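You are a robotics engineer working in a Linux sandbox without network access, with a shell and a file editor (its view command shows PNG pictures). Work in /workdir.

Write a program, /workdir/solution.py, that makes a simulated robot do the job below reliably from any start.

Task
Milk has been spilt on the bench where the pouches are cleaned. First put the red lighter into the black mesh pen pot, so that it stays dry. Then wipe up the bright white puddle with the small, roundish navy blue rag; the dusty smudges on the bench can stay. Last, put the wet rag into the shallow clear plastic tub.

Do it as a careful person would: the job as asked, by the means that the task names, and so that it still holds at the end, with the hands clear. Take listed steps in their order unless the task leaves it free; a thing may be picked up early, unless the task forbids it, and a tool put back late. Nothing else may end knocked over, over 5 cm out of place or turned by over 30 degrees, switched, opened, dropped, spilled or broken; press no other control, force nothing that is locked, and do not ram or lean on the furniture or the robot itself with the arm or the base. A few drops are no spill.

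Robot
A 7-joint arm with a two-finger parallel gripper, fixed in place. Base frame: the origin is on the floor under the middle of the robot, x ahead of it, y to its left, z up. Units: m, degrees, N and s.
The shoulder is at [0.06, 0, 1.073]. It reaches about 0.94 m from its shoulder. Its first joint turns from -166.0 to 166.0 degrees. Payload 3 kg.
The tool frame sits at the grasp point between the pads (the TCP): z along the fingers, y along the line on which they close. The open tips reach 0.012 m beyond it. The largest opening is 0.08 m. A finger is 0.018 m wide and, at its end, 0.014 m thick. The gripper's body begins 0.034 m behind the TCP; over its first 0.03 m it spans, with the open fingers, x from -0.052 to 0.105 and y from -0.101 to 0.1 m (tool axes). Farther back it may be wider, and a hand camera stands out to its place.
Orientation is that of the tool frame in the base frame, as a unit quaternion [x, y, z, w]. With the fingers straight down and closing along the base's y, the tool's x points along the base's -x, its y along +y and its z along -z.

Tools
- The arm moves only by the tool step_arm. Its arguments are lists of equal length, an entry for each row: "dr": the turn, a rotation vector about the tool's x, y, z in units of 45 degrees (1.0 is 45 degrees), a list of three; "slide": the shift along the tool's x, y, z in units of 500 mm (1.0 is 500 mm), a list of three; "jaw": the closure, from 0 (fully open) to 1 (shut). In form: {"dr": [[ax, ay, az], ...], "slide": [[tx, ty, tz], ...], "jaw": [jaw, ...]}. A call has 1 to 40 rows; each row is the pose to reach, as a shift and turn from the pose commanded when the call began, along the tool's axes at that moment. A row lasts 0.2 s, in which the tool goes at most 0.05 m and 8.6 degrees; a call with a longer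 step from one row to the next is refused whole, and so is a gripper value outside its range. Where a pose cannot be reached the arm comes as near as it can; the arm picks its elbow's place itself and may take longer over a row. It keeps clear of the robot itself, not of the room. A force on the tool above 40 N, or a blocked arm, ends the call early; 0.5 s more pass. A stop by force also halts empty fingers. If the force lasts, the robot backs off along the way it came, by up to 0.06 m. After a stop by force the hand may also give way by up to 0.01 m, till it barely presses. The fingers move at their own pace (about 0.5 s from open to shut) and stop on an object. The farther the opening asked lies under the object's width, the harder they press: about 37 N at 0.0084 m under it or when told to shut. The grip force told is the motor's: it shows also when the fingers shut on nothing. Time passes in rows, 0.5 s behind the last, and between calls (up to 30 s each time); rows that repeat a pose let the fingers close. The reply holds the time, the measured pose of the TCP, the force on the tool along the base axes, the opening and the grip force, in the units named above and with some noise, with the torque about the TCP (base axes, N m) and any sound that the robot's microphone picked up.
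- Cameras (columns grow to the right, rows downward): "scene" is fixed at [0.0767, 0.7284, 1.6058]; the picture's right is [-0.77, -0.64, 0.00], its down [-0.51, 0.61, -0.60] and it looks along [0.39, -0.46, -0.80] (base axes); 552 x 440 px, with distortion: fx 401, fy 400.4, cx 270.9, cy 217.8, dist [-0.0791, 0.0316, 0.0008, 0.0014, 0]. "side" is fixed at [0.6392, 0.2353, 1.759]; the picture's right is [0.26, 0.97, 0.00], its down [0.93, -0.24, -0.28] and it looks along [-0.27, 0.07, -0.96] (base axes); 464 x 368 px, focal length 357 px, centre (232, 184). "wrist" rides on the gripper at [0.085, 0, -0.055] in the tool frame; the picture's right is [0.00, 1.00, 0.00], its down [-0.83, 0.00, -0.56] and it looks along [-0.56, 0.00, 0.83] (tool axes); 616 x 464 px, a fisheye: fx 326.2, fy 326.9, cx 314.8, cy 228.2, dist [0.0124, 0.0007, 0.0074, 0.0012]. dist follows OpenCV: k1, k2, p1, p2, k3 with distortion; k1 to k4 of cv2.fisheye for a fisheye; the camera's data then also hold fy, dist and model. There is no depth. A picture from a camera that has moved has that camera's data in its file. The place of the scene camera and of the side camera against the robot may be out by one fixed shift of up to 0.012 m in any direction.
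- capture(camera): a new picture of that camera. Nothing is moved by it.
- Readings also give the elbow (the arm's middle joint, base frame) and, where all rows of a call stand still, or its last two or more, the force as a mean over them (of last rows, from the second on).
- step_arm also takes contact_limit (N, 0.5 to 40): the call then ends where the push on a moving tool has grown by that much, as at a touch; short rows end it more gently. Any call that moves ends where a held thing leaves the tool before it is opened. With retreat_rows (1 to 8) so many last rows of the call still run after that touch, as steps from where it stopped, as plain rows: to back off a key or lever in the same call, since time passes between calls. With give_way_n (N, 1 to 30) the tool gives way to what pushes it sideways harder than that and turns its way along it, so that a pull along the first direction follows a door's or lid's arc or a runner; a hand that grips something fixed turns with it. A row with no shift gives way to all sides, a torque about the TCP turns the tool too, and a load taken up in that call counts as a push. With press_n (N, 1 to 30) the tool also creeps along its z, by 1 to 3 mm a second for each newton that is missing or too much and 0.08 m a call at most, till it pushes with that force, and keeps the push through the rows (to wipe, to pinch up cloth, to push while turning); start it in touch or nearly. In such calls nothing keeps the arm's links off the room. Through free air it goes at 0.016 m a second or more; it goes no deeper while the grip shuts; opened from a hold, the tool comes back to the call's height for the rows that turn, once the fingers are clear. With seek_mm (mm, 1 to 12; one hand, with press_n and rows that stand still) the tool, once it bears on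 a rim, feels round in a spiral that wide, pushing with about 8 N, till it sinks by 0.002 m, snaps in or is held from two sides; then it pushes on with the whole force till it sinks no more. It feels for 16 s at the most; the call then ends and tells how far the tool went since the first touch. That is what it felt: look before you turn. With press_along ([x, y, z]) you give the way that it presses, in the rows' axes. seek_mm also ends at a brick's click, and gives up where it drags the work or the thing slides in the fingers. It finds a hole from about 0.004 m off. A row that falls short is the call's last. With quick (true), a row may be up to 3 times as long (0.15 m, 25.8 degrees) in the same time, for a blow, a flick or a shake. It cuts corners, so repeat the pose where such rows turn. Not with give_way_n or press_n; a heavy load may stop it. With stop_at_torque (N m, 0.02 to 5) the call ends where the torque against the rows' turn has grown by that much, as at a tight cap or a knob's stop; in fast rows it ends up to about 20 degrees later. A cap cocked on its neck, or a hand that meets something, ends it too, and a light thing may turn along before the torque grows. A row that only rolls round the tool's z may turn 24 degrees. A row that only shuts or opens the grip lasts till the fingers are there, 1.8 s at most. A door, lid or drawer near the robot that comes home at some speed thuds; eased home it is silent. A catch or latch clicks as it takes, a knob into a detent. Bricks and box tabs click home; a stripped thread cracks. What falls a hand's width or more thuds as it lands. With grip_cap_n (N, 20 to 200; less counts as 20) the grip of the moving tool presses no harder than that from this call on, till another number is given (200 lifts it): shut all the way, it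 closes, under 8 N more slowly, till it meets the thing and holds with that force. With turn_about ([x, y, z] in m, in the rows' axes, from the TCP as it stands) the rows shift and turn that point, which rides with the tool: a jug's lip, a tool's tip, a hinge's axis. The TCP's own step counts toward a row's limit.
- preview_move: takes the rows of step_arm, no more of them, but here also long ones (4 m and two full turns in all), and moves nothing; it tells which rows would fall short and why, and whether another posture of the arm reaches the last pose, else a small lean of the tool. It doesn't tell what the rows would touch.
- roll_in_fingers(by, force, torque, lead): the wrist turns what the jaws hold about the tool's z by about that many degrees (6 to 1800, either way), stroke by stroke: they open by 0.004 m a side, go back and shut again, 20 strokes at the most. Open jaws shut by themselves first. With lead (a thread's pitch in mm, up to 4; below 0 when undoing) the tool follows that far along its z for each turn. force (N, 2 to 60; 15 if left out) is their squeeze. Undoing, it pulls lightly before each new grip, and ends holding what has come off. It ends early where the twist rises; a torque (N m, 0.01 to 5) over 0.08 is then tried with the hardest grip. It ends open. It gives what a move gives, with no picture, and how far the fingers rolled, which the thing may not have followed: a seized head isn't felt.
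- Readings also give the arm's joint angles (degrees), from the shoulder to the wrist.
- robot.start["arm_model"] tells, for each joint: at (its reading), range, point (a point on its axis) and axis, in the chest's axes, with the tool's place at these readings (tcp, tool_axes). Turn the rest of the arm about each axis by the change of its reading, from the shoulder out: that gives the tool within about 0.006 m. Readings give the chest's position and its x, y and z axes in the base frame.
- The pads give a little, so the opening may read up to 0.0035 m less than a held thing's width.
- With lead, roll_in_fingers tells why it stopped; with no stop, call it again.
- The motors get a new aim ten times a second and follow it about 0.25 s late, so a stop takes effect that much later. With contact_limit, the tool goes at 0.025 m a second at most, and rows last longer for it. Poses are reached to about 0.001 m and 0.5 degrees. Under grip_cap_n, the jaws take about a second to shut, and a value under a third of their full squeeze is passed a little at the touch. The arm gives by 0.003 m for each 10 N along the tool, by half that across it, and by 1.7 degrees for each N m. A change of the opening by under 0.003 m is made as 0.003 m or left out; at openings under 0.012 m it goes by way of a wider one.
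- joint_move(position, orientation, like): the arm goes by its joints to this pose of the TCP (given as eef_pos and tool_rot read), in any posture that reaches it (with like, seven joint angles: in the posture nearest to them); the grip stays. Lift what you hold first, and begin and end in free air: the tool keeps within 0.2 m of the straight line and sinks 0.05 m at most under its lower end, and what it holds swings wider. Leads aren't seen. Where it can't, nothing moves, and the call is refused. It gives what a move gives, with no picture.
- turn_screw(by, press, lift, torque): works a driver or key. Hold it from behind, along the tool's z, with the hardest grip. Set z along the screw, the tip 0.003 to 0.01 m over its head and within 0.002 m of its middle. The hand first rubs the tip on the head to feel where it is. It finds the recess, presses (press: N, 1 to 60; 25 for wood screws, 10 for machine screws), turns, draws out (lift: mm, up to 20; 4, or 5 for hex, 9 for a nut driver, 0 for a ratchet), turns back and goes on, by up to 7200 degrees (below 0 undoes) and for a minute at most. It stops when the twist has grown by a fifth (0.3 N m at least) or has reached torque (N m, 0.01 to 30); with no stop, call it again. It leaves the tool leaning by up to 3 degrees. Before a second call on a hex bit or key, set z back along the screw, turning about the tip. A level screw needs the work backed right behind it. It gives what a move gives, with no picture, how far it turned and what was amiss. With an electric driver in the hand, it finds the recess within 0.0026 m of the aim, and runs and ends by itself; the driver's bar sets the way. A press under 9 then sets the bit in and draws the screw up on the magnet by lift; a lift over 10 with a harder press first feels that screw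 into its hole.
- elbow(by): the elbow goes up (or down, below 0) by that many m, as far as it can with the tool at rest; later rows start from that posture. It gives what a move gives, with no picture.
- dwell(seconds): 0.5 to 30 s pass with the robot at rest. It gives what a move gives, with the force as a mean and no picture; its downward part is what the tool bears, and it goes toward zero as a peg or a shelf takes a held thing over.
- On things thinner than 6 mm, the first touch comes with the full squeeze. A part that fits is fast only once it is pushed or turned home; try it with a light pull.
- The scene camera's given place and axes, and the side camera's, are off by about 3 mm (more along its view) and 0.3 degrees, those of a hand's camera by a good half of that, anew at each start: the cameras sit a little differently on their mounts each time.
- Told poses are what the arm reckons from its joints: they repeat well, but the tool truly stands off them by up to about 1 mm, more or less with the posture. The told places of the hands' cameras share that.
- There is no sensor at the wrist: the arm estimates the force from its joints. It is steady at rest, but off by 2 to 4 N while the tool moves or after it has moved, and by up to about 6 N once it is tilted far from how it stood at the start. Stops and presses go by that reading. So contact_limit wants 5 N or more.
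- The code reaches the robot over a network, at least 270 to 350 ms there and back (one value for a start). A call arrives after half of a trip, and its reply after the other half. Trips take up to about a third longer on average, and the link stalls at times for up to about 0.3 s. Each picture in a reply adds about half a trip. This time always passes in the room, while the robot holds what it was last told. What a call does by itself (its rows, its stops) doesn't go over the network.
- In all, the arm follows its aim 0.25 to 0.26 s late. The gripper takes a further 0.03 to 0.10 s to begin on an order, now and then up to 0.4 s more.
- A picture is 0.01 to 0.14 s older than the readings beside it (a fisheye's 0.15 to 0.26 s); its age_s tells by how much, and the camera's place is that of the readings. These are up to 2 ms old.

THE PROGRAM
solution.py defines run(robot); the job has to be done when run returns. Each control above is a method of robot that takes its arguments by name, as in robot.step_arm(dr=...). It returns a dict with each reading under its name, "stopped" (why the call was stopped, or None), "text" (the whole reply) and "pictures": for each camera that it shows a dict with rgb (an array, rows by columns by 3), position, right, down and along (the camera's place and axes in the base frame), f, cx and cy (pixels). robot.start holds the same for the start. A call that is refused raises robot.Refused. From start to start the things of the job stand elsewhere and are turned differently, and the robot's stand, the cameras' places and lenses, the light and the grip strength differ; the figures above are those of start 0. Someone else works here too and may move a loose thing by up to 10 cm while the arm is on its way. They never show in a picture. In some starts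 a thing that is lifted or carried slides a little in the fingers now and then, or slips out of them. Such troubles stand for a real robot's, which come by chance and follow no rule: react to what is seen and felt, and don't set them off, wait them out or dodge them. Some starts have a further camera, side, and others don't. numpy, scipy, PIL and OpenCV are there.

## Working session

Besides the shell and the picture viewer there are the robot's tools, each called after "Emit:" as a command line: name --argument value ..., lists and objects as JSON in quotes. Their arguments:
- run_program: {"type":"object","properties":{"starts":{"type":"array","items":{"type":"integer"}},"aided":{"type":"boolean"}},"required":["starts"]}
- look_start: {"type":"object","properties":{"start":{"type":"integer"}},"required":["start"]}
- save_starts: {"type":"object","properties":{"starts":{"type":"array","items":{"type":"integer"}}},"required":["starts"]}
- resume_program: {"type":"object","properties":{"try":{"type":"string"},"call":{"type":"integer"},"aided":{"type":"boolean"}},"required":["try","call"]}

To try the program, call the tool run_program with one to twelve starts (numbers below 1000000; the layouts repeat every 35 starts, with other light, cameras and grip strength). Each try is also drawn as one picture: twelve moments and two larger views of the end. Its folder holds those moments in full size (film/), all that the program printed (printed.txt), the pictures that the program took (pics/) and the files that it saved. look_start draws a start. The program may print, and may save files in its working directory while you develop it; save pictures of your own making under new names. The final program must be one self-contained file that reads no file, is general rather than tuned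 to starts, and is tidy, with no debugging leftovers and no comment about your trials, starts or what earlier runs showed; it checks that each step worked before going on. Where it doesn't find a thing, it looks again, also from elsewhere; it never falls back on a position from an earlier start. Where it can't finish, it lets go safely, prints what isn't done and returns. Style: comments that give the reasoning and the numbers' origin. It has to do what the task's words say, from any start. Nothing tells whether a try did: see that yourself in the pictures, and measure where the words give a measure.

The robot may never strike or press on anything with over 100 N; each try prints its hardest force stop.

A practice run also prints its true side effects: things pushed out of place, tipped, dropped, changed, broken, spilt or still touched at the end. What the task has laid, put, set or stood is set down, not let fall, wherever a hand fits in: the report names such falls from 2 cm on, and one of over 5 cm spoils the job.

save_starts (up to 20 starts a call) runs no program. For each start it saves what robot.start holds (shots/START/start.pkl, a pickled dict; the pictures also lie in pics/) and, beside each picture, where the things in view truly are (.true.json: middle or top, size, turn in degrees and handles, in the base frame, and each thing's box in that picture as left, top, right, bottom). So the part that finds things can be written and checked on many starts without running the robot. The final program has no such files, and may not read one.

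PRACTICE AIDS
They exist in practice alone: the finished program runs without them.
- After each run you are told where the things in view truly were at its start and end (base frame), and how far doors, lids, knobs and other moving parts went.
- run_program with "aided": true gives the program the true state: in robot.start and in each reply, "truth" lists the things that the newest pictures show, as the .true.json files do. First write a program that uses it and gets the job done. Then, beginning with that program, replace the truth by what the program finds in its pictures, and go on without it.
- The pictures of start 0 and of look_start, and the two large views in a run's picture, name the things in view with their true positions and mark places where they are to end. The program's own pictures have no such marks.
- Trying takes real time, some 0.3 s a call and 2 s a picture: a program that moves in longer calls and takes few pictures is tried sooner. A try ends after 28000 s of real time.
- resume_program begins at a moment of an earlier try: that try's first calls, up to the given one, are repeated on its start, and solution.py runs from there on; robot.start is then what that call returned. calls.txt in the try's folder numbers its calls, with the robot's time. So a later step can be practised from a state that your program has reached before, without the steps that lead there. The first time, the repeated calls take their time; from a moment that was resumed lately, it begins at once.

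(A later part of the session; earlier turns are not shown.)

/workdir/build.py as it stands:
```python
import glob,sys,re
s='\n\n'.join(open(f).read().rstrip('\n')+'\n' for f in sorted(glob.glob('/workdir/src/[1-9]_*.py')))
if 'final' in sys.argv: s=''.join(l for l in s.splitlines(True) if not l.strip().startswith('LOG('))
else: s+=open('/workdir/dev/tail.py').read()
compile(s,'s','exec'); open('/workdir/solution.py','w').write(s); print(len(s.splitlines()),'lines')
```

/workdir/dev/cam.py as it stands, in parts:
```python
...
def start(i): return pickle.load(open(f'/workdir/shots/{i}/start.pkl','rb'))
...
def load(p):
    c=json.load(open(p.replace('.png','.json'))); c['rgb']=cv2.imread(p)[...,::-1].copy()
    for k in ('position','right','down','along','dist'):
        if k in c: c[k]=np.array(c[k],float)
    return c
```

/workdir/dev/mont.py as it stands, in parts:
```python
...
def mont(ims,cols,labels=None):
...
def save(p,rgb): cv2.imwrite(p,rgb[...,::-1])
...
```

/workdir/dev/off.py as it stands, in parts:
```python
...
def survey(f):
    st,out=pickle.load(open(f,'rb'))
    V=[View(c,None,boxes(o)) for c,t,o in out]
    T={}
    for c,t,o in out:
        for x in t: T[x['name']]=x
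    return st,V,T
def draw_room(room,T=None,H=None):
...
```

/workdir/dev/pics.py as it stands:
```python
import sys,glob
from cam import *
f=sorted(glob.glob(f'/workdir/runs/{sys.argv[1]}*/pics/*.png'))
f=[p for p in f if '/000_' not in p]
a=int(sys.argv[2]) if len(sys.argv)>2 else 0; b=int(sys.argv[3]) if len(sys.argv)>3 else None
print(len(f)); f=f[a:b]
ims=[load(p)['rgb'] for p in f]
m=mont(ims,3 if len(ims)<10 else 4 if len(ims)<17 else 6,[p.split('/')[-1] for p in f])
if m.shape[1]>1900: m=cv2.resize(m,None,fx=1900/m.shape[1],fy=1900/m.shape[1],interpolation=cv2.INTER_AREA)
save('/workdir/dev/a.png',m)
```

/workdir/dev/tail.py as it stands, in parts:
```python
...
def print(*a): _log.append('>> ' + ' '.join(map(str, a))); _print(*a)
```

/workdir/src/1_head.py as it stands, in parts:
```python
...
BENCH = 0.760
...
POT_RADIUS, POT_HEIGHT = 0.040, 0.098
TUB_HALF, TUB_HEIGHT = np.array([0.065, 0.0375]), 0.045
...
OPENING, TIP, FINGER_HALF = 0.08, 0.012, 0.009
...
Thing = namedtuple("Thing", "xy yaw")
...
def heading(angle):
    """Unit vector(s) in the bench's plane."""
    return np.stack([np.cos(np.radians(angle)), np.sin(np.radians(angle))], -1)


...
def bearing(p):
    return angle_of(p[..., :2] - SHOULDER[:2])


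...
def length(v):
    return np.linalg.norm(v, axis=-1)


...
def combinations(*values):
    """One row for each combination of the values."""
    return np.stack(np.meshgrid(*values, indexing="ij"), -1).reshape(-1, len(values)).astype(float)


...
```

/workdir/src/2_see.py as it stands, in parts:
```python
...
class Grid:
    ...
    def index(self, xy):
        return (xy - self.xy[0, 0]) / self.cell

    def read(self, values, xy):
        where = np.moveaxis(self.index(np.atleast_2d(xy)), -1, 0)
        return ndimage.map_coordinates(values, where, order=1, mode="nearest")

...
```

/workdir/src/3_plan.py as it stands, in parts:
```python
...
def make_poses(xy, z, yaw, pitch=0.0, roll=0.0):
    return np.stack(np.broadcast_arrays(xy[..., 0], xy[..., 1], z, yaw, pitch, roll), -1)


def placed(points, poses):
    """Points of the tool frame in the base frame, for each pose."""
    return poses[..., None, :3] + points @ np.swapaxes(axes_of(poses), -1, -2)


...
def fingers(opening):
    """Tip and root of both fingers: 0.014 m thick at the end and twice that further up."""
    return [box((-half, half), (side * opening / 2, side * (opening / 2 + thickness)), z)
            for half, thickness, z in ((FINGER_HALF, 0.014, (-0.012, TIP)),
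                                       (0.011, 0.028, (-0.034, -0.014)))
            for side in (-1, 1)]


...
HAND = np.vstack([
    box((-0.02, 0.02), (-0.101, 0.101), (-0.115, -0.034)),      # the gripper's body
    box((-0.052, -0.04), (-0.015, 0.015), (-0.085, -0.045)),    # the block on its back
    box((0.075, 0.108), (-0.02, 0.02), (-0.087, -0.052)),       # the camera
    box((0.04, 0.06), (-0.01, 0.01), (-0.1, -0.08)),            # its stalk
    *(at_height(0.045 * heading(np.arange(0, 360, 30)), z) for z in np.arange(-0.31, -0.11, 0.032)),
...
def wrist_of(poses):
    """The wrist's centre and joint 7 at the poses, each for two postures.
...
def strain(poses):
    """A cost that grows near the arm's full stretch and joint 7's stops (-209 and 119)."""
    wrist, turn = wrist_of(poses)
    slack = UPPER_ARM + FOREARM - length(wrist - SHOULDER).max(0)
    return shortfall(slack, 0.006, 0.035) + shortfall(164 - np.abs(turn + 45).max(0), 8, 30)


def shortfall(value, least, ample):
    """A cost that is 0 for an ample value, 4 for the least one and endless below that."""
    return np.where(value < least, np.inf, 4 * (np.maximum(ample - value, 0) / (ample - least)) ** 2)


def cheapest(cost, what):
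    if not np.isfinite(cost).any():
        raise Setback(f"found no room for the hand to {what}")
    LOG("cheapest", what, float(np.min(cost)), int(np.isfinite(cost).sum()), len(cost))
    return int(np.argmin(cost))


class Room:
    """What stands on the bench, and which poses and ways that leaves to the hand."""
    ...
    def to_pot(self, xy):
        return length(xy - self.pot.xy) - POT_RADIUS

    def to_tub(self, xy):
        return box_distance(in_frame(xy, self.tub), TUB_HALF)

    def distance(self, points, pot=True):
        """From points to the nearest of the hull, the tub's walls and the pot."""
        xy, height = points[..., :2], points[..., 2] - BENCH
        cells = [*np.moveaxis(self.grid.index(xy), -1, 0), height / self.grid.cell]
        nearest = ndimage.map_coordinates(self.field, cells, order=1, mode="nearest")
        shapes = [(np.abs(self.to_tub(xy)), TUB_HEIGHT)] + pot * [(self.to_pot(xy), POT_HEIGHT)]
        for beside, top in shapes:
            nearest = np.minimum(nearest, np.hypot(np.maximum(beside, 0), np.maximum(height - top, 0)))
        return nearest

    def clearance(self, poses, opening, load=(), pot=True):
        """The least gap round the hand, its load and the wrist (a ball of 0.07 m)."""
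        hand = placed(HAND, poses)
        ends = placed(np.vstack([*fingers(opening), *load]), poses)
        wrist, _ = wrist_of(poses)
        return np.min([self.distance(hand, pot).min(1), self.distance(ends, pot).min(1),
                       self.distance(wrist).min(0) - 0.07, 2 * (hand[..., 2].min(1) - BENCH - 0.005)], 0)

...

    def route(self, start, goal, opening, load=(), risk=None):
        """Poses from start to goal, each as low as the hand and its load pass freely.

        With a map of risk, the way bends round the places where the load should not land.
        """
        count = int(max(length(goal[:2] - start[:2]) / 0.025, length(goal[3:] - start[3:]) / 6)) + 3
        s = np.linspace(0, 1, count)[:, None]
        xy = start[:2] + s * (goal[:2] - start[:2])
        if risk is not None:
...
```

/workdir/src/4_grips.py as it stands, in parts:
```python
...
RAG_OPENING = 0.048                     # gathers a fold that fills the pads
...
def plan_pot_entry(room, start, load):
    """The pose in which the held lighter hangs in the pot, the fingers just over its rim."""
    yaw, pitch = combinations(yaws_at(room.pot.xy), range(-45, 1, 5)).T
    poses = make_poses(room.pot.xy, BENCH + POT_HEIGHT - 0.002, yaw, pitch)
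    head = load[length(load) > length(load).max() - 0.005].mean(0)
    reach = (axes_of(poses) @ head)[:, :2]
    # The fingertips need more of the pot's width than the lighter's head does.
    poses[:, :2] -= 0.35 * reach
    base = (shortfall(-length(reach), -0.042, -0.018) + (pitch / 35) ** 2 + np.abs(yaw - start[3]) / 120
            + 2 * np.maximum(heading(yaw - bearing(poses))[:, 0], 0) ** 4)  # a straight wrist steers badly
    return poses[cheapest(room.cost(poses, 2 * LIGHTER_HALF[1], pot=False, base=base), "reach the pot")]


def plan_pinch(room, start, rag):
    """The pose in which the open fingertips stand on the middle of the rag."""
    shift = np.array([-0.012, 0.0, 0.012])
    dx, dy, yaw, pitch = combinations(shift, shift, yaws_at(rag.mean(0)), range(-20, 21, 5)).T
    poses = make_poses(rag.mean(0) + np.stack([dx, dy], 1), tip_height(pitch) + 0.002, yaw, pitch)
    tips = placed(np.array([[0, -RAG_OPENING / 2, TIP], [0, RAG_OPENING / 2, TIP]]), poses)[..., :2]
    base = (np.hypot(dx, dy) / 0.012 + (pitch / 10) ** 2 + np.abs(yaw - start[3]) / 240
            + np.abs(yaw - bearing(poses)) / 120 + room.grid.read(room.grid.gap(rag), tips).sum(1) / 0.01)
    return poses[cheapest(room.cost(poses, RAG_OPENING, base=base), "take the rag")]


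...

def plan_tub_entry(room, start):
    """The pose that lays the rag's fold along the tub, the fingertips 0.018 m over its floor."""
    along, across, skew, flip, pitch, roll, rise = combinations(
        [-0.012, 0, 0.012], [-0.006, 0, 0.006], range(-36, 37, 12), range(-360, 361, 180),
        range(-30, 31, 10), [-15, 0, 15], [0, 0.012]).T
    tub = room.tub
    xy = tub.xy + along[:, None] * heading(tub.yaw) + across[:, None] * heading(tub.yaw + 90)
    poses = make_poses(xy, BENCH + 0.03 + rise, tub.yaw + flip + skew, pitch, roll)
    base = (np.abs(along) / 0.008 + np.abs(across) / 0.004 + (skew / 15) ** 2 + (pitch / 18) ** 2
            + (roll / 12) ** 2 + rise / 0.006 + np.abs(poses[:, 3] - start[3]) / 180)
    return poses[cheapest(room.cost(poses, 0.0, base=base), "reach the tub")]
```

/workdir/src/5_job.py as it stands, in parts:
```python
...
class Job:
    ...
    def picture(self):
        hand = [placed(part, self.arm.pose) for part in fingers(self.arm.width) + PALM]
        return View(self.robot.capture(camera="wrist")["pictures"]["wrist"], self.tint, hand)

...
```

```bash
cd /workdir/dev; wc -l ../src/*; cat > t5.py <<'E'
from off import *
f='../runs/007_start51/survey.pkl'
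st,V,T=survey(f); c=np.array([0.5,0.5])
d,li,rag,pud,T=pickle.load(open(f.replace('survey','room'),'rb')); pot=Thing(*d['pot']);tub=Thing(*d['tub']);li=Thing(*li)
room=Room(V,c,pot,tub,li,pud)
print(tub,bearing(tub.xy))
for yaw in (136,-44):
  for p in (-20,0,20):
    for r in (-15,0,15):
        P=make_poses(tub.xy[None],0.802,yaw,p,r); print(yaw,p,r,strain(P),room.clearance(P,0.))
save('a.png',mont([cv2.resize(draw_room(room,T),None,fx=1.5,fy=1.5,interpolation=0),V[3].picture['rgb']],2))
E
python t5.py
```

```text
   98 ../src/1_head.py
  318 ../src/2_see.py
  196 ../src/3_plan.py
  154 ../src/4_grips.py
  374 ../src/5_job.py
 1140 total
Thing(xy=array([0.698, 0.367]), yaw=136.0) 29.90902446967672
136 -20 -15 [inf] [-0.0731]
136 -20 0 [0.] [-0.0574]
136 -20 15 [0.] [-0.045]
136 0 -15 [1.8613] [-0.0747]
136 0 0 [0.] [-0.0588]
136 0 15 [0.] [-0.0475]
136 20 -15 [0.2205] [-0.0757]
136 20 0 [0.] [-0.0591]
136 20 15 [0.] [-0.0475]
-44 -20 -15 [inf] [-0.0475]
-44 -20 0 [0.8938] [-0.0591]
-44 -20 15 [0.3331] [-0.0757]
-44 0 -15 [0.] [-0.0475]
-44 0 0 [0.] [-0.0588]
-44 0 15 [1.8613] [-0.0747]
-44 20 -15 [0.] [-0.045]
-44 20 0 [0.] [-0.0574]
-44 20 15 [inf] [-0.0731]
```

View /workdir/dev/a.png

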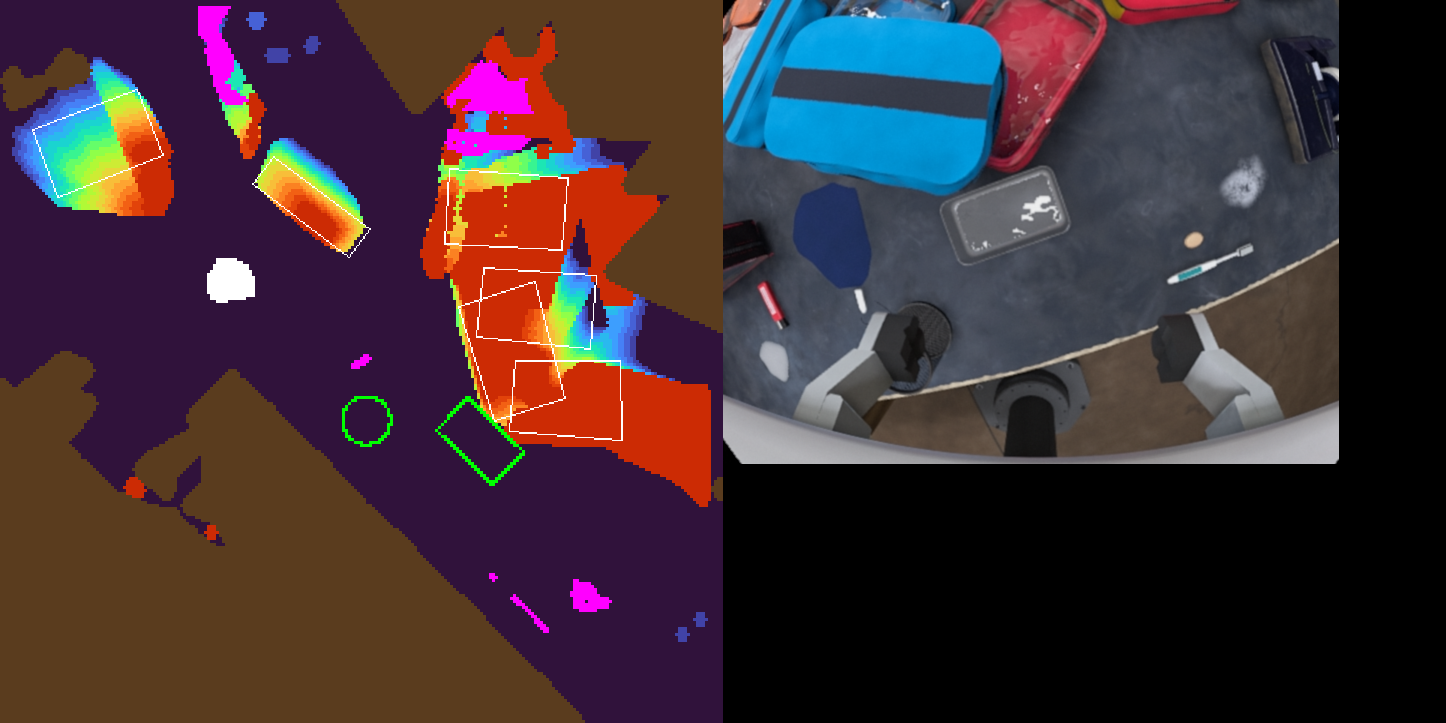

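```bash
cd /workdir; python - <<'E'
s=open('src/3_plan.py').read()
a=s.index("    def distance(self, points"); b=s.index("    def route(")
s=s[:a]+'''    def distance(self, points, into=None):
        """From points to the nearest of the hull, the tub's walls and the pot.

        What the hand reaches into has just been measured: the pot is then left out, and
        a third of the usual gap will do at the tub.
        """
        xy, height = points[..., :2], points[..., 2] - BENCH
        cells = [*np.moveaxis(self.grid.index(xy), -1, 0), height / self.grid.cell]
        hull = ndimage.map_coordinates(self.field, cells, order=1, mode="nearest")
        tub = np.hypot(self.to_tub(xy), np.maximum(height - TUB_HEIGHT, 0))
        pot = np.hypot(np.maximum(self.to_pot(xy), 0), np.maximum(height - POT_HEIGHT, 0))
        nearest = np.minimum(hull, 3 * tub if into == "tub" else tub)
        return nearest if into == "pot" else np.minimum(nearest, pot)

    def clearance(self, poses, opening, load=(), into=None):
        """The least gap round the hand, its load and the wrist (a ball of 0.07 m)."""
        hand = placed(HAND, poses)
        ends = placed(np.vstack([*fingers(opening), *load]), poses)
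        wrist, _ = wrist_of(poses)
        return np.min([self.distance(hand, into).min(1), self.distance(ends, into).min(1),
                       self.distance(wrist).min(0) - 0.07, 2 * (hand[..., 2].min(1) - BENCH - 0.005)], 0)

    def cost(self, poses, opening, load=(), into=None, base=0.0):
        """The base cost plus what tight spots and awkward postures add; endless if impossible."""
        cost = base + strain(poses)
        for pose in self.failed:
            cost += 10 * ((length(poses[:, :2] - pose[:2]) < 0.04) & (length(poses[:, 3:] - pose[3:]) < 15))
        possible = np.flatnonzero(np.isfinite(cost))
        for part in (possible[k:k + 1000] for k in range(0, len(possible), 1000)):
            cost[part] += 2 * shortfall(self.clearance(poses[part], opening, load, into), 0.004, 0.028)
        return cost

'''+s[b:]
open('src/3_plan.py','w').write(s)
s=open('src/4_grips.py').read()
s=s.replace("pot=False, base=base","into=\"pot\", base=base").replace('room.cost(poses, RAG_OPENING, base=base)','room.cost(poses, RAG_OPENING, into="tub", base=base)')
a=s.index("def plan_tub_entry")
s=s[:a]+'''def plan_tub_entry(room, start):
    """The pose that lays the rag on the tub's floor, with its fold along the tub if there is room.

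    Laid across, the fold still goes in if its middle is taken right down.
    """
    along, across, skew, flip, pitch, roll, rise = combinations(
        [-0.015, 0, 0.015], [-0.006, 0, 0.006], range(-90, 90, 15), range(-360, 361, 180),
        range(-24, 25, 12), [-12, 0, 12], [0, 0.008, 0.016]).T
    tub = room.tub
    xy = tub.xy + along[:, None] * heading(tub.yaw) + across[:, None] * heading(tub.yaw + 90)
    poses = make_poses(xy, BENCH + TIP + 0.008 + rise, tub.yaw + flip + skew, pitch, roll)
    crosswise = heading(skew)[:, 1] ** 2
    base = (np.abs(along) / 0.008 + np.abs(across) / 0.003 + 10 * crosswise + (pitch / 18) ** 2
            + (roll / 12) ** 2 + rise / 0.008 * (1 + 3 * crosswise) + np.abs(poses[:, 3] - start[3]) / 180)
    return poses[cheapest(room.cost(poses, 0.0, into="tub", base=base), "reach the tub")]
'''
open('src/4_grips.py','w').write(s)
E
python build.py
```

```text
1184 lines
```

Emit:
run_program --starts '[0,51]' --aided true

```text
start 0: the program ran to its end; ended at 369 s after 149 calls; force stops 4, the hardest at 52 N; side effects: pen pot tipped; pen pot was pushed out of place; rag was laid on the spill, not wiped over it; picture: runs/009_start0/film.png
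truly, at the start (base frame, m): gas lighter middle [0.366, 0.572, 0.766], turned -165.0 degrees; pen pot middle [0.479, 0.381, 0.809], turned 44.0 degrees; navy wiping rag middle [0.525, 0.543, 0.761], its own corners [[0.46, 0.506, 0.761], [0.504, 0.468, 0.761], [0.603, 0.532, 0.761], [0.524, 0.618, 0.761]], 100% lying open; clear plastic tub middle [0.66, 0.185, 0.782], turned -142.0 degrees
truly, at the end (base frame, m): gas lighter middle [0.524, 0.465, 0.771], turned 65.0 degrees; pen pot middle [0.51, 0.436, 0.8], turned 155.0 degrees; navy wiping rag middle [0.533, 0.537, 0.761], its own corners [[0.462, 0.516, 0.761], [0.496, 0.47, 0.761], [0.607, 0.508, 0.761], [0.549, 0.611, 0.761]], 100% lying open; clear plastic tub middle [0.66, 0.185, 0.782], turned -142.0 degrees; deep teal pouch middle [0.718, 0.481, 0.87]; lighter key middle [0.514, 0.43, 0.772], slid to -0.0 (shut 0.0, open 0.005); tailor's chalk middle [0.461, 0.462, 0.763], turned 32.0 degrees; snippet of thread middle [0.435, 0.451, 0.76]; shallow teal pouch middle [0.755, 0.555, 0.82]; slim red pouch middle [0.745, 0.584, 0.778]; slim red pouch middle [0.813, 0.399, 0.818]; narrow teal pouch middle [0.707, 0.718, 0.81]; slim red pouch middle [0.813, 0.399, 0.779]; black-lined red pouch middle [0.38, 0.723, 0.828]
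truly, parts that move: lighter key slides from 0 (shut) to 5 (open) mm: -0 at the start, -0 to -0 on the way, -0 at the end; spray trigger turns from 0 (shut) to 20 (open) degrees: -0 at the start, -0 to -0 on the way, -0 at the end
the lighter is not where it was; trying again
the lighter is not to be seen in the pot; trying again
a move ended early: stopped in row 27: the force on the tool passed its limit at 51 N (the readings are from after the stop); the commanded pose is now the measured one; trying again
a move ended early: stopped in row 28: the force on the tool passed its limit at 52 N (the readings are from after the stop); the commanded pose is now the measured one; trying again
a move ended early: stopped in row 30: the force on the tool passed its limit at 50 N (the readings are from after the stop); the commanded pose is now the measured one; trying again
a move ended early: stopped in row 34: the force on the tool passed its limit at 50 N (the readings are from after the stop); the commanded pose is now the measured one; trying again
the lighter is not where it was; trying again
the lighter is not where it was. Not done: the lighter into the pot, wiping up the milk, the rag into the tub

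start 51: the program ran to its end; ended at 291 s after 112 calls; force stops 0; side effects: rag on the floor; picture: runs/009_start51/film.png
truly, at the start (base frame, m): gas lighter middle [0.396, 0.651, 0.766], turned 53.0 degrees; pen pot middle [0.509, 0.403, 0.809], turned -16.0 degrees; navy wiping rag middle [0.56, 0.579, 0.761], its own corners [[0.495, 0.542, 0.761], [0.539, 0.504, 0.761], [0.638, 0.567, 0.761], [0.559, 0.654, 0.761]], 100% lying open; clear plastic tub middle [0.699, 0.369, 0.782], turned 136.0 degrees; grey-lined red pouch middle [0.063, 0.851, 0.847]
truly, at the end (base frame, m): gas lighter middle [0.488, 0.41, 0.794], turned 156.0 degrees; pen pot middle [0.487, 0.41, 0.809], turned -11.0 degrees; navy wiping rag middle [0.035, 0.279, 0.002], its own corners [[0.103, 0.268, 0.001], [0.078, 0.218, 0.001], [-0.03, 0.244, 0.001], [0.015, 0.346, 0.001]], 98% lying open; clear plastic tub middle [0.699, 0.369, 0.782], turned 136.0 degrees
truly, parts that move: lighter key slides from 0 (shut) to 5 (open) mm: -0 at the start, -0 to -0 on the way, -0 at the end; spray trigger turns from 0 (shut) to 20 (open) degrees: -0 at the start, -0 to -0 on the way, -0 at the end
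a move ended early: stopped in row 11: the held thing left the tool; the commanded pose is now the measured one; trying again
the lighter is not where it was; trying again
a move ended early: it fell short; trying again
a move ended early: it fell short; trying again
a move ended early: it fell short; trying again
a move ended early: it fell short; trying again
a move ended early: it fell short; trying again
a move ended early: it fell short. Not done: the rag into the tub
```

```bash
cd /workdir; cut -c1-200 runs/009_start0/log.txt | head -90; python dev/pics.py 009_start0 0 16
```

```text
   cheapest look 0.3871442697177678 4314 4320
1 joint 0  t2.4 p[0.5798, 0.2565, 1.0694] F[1.5, -1.2, -0.1] w0.08/0.0 q[17, 18, 9, 92, 2, 90, 13]  
2 capture {'camera': 'wrist'}
   cheapest look 0.34665860329500064 4314 4320
3 step_ 5  t5.7 p[0.4529, 0.4166, 1.0693] F[0.4, -0.5, 0.1] w0.08/0.0 q[29, 16, 17, 96, 4, 86, 25]  
4 capture {'camera': 'wrist'}
   cheapest look 0.3455673678396124 4314 4320
5 step_ 5  t8.5 p[0.2659, 0.5128, 1.0619] F[0.8, -0.1, 0.0] w0.08/0.1 q[35, 10, 25, 110, 26, 76, 42]  
6 capture {'camera': 'wrist'}
   cheapest look 0.8837956543200791 3147 4320
7 step_ 7  t11.5 p[0.3268, 0.679, 1.0621] F[1.5, -1.3, 0.0] w0.08/0.0 q[49, 43, 20, 61, 18, 85, 92]  
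8 capture {'camera': 'wrist'}
   cheapest look 0.5812744061148388 3147 4320
9 step_ 7  t15.3 p[0.5638, 0.532, 1.0607] F[0.7, 0.9, -0.6] w0.08/0.1 q[31, 43, 13, 60, 22, 86, 90]  
10 capture {'camera': 'wrist'}
   cheapest look 0.587192377741682 3147 4320
11 step_ 7  t18.4 p[0.7241, 0.3026, 1.0596] F[0.9, -0.1, -1.1] w0.08/0.2 q[13, 42, 6, 61, 27, 86, 88]  
12 capture {'camera': 'wrist'}
   pot Thing(xy=array([0.4776, 0.3816]), yaw=0.0) 0.6050006151199341
   tub Thing(xy=array([0.6586, 0.1851]), yaw=38.0) 0.7907769083976746
   bar [0.3556 0.5716] [0.0676 0.0311] [np.float32(0.3999936), np.float32(-0.25617298)]
   bar [0.3559 0.5709] [0.0678 0.028 ] [np.float32(0.443913), np.float32(-0.2700327)]
   bar [0.3575 0.5722] [0.0705 0.0263] [np.float32(0.4472299), np.float32(-0.27082163)]
   bar [0.3579 0.5716] [0.0692 0.0273] [np.float32(0.6287044), np.float32(-0.27016774)]
   bar [0.357  0.5714] [0.069 0.026] [np.float32(0.5374963), np.float32(-0.27111965)]
   white [0.6706 0.9244] 238.8 0.021222314931655575
   white [0.0577 0.0485] 156.16 0.0
   white [0.256  0.9678] 69.96000000000001 0.015946376964683227
   white [0.2457 0.6008] 43.96 0.032557641192199414
   white [0.8441 0.0699] 18.92 0.011236908174453423
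   white [0.3515 0.5748] 7.48 0.005572649002075196
   white [0.747  0.0447] 6.2 0.005375123472033915
   cheapest look 0.5447679640456887 4165 4320
13 step_ 22  t34.5 p[0.3999, 0.543, 0.9299] F[0.6, -0.2, -0.8] w0.08/0.1 q[36, 26, 18, 108, 30, 49, 75]  
14 capture {'camera': 'wrist'}
   bar [0.3591 0.5718] [0.0694 0.0249] [np.float32(0.63283485), np.float32(-0.27267784)]
   foot grip [  0.335    0.5652   0.7767 195.3501  32.       0.    ] 1.0
15 step_ 40  t45.3 p[0.37, 0.5532, 0.9401] F[1.2, -0.4, -0.5] w0.04/0.1 q[44, 32, 29, 98, -47, 73, -48]  
16 step_ 29  t52.0 p[0.3344, 0.565, 0.8216] F[0.8, -0.7, -0.4] w0.04/0.0 q[42, 36, 26, 114, -81, 37, -65]  
17 capture {'camera': 'wrist'}
   pot Thing(xy=array([0.4246, 0.4721]), yaw=0.0) 0.040861040353775024
>> the lighter is not where it was; trying again
   cheapest look 0.11078400884496369 4163 4320
18 step_ 8  t56.1 p[0.3217, 0.5606, 0.9296] F[0.4, -0.4, -1.5] w0.04/0.0 q[35, 21, 34, 120, -64, 38, -81]  
19 capture {'camera': 'wrist'}
   bar [0.2993 0.5451] [0.0682 0.0251] [np.float32(0.53445065), np.float32(-0.2313823)]
   foot grip [  0.2752   0.5386   0.7767 195.154   29.       0.    ] 11.724852071005916
   cheapest take the lighter 1.093108060734127 305 990
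   cheapest lay the lighter down 1.2439076478635844 504 2224
   relay [0.3066 0.5471 0.7738 5.154  0.     0.    ] 0.042528697726124505 1.093108060734127 [0.3366 0.5171 0.7738 0.7379 0.     0.    ]
20 step_ 38  t66.9 p[0.3068, 0.5471, 0.8192] F[1.2, -0.5, 0.0] w0.043/0.1 q[52, 32, 13, 116, -12, 34, 68]  
21 capture {'camera': 'wrist'}
   bar [0.3038 0.5511] [0.0791 0.0243] [np.float32(0.12669067), np.float32(-0.21771164)]
   pot Thing(xy=array([0.2426, 0.1466]), yaw=0.0) 0.0
22 step_ 2  t69.2 p[0.3112, 0.5523, 0.7988] F[0.5, -0.8, -0.9] w0.043/0.0 q[53, 35, 12, 114, -13, 32, 69]  
23 step_ 6 {'contact_limit': 8} t71.3 p[0.3107, 0.5532, 0.7729] F[1.0, -0.2, 0.5] w0.043/0.1 q[54, 38, 11, 113, -14, 30, 69]  
24 step_ 3  t73.0 p[0.3107, 0.5534, 0.7734] F[0.1, -0.2, 0.0] w0.0222/37.1 q[54, 38, 11, 112, -14, 31, 70]  
25 step_ 3  t74.5 p[0.3113, 0.5527, 0.7987] F[0.0, -0.8, -0.6] w0.0222/36.6 q[53, 35, 12, 113, -12, 33, 68]  
26 step_ 7  t76.9 p[0.3359, 0.5176, 0.7983] F[0.4, -0.2, -0.4] w0.0222/37.1 q[50, 32, 11, 119, -12, 30, 69]  
27 step_ 1  t78.0 p[0.3371, 0.5168, 0.7896] F[-0.3, -0.4, 0.3] w0.0222/36.5 q[51, 34, 10, 118, -12, 30, 69]  
28 step_ 6 {'contact_limit': 6} t80.1 p[0.3369, 0.5174, 0.7733] F[1.6, 0.1, 0.3] w0.0222/37.3 q[51, 36, 10, 117, -12, 28, 69]  
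29 step_ 3  t81.8 p[0.3368, 0.5173, 0.7733] F[1.4, 0.0, 0.4] w0.0403/0.2 q[51, 36, 10, 117, -12, 28, 69]  
30 step_ 3  t83.3 p[0.337, 0.517, 0.8138] F[1.1, -0.4, -1.6] w0.0403/0.1 q[50, 30, 11, 119, -11, 32, 68]  
   cheapest look 0.4130287823448033 4263 4320
31 step_ 10  t86.7 p[0.3811, 0.5181, 0.9302] F[0.0, 1.1, -1.5] w0.0403/0.1 q[33, 32, 23, 96, 12, 73, 47]  
32 capture {'camera': 'wrist'}
   bar [0.3212 0.5181] [0.0245 0.0686] [np.float32(-0.27096945), np.float32(0.5674444)]
33 step_ 35  t95.9 p[0.296, 0.519, 0.8226] F[1.0, -0.9, -0.6] w0.0403/0.1 q[43, 31, 30, 122, -81, 50, -45]  
34 capture {'camera': 'wrist'}
   bar [0.3224 0.5139] [0.0238 0.0672] [np.float32(-0.2504991), np.float32(0.55723804)]
   pot Thing(xy=array([0.3456, 0.4901]), yaw=0.0) 0.06954461336135864
35 step_ 2  t98.0 p[0.2975, 0.5141, 0.8019] F[0.9, -0.5, 0.0] w0.0403/0.1 q[44, 34, 28, 122, -84, 50, -42]  
36 step_ 6 {'contact_limit': 8} t100.4 p[0.2975, 0.5132, 0.7767] F[-0.2, 0.0, -0.1] w0.0403/0.1 q[45, 37, 27, 121, -87, 49, -40]  
37 step_ 3  t102.1 p[0.2974, 0.5133, 0.7769] F[0.4, 0.1, 2.1] w0.0225/36.8 q[45, 37, 27, 121, -87, 50, -40]  
38 step_ 3  t103.6 p[0.2974, 0.5135, 0.8014] F[0.8, -0.7, -2.0] w0.0222/37.0 q[44, 34, 28, 122, -84, 50, -43]  
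   cheapest reach the pot 0.7437908651026269 139 210
39 step_ 19  t108.6 p[0.4699, 0.3822, 0.9576] F[1.0, -0.5, -0.5] w0.0222/37.1 q[-15, 35, 60, 107, -12, 72, -127]  
40 capture {'camera': 'wrist'}
   pot Thing(xy=array([0.4756, 0.3781]), yaw=0.0) 0.5833405256271362
41 step_ 1  t110.5 p[0.4671, 0.3788, 0.9437] F[2.0, 0.3, 0.2] w0.0222/37.1 q[-15, 36, 60, 109, -13, 70, -126]  
42 step_ 18 {'contact_limit': 6} t115.0 p[0.4669, 0.3787, 0.8653] F[0.6, -0.2, -0.8] w0.0222/36.8 q[-10, 43, 53, 110, -18, 63, -126] stopped in row 18: the force on the tool changed by as much as was 
43 step_ 3  t116.7 p[0.4677, 0.378, 0.8651] F[0.3, 0.3, -1.3] w0.03/0.1 q[-10, 43, 53, 110, -18, 63, -126]  
44 step_ 4  t118.4 p[0.4672, 0.3776, 0.9162] F[1.0, -0.5, -2.8] w0.03/0.1 q[-13, 38, 58, 109, -15, 68, -126]  
   cheapest look 0.6939514802844062 4264 4320
45 step_ 15  t123.0 p[0.4298, 0.3811, 0.9304] F[0.6, -0.2, -0.4] w0.0312/0.0 q[1, 9, 47, 137, -64, 32, -76]  
46 capture {'camera': 'wrist'}
   pot Thing(xy=array([0.4826, 0.4961]), yaw=0.0) 0.28553348779678345
   red in pot 0 191
>> the lighter is not to be seen in the pot; trying again
   cheapest look 0.0850859355450149 4264 4320
59
```

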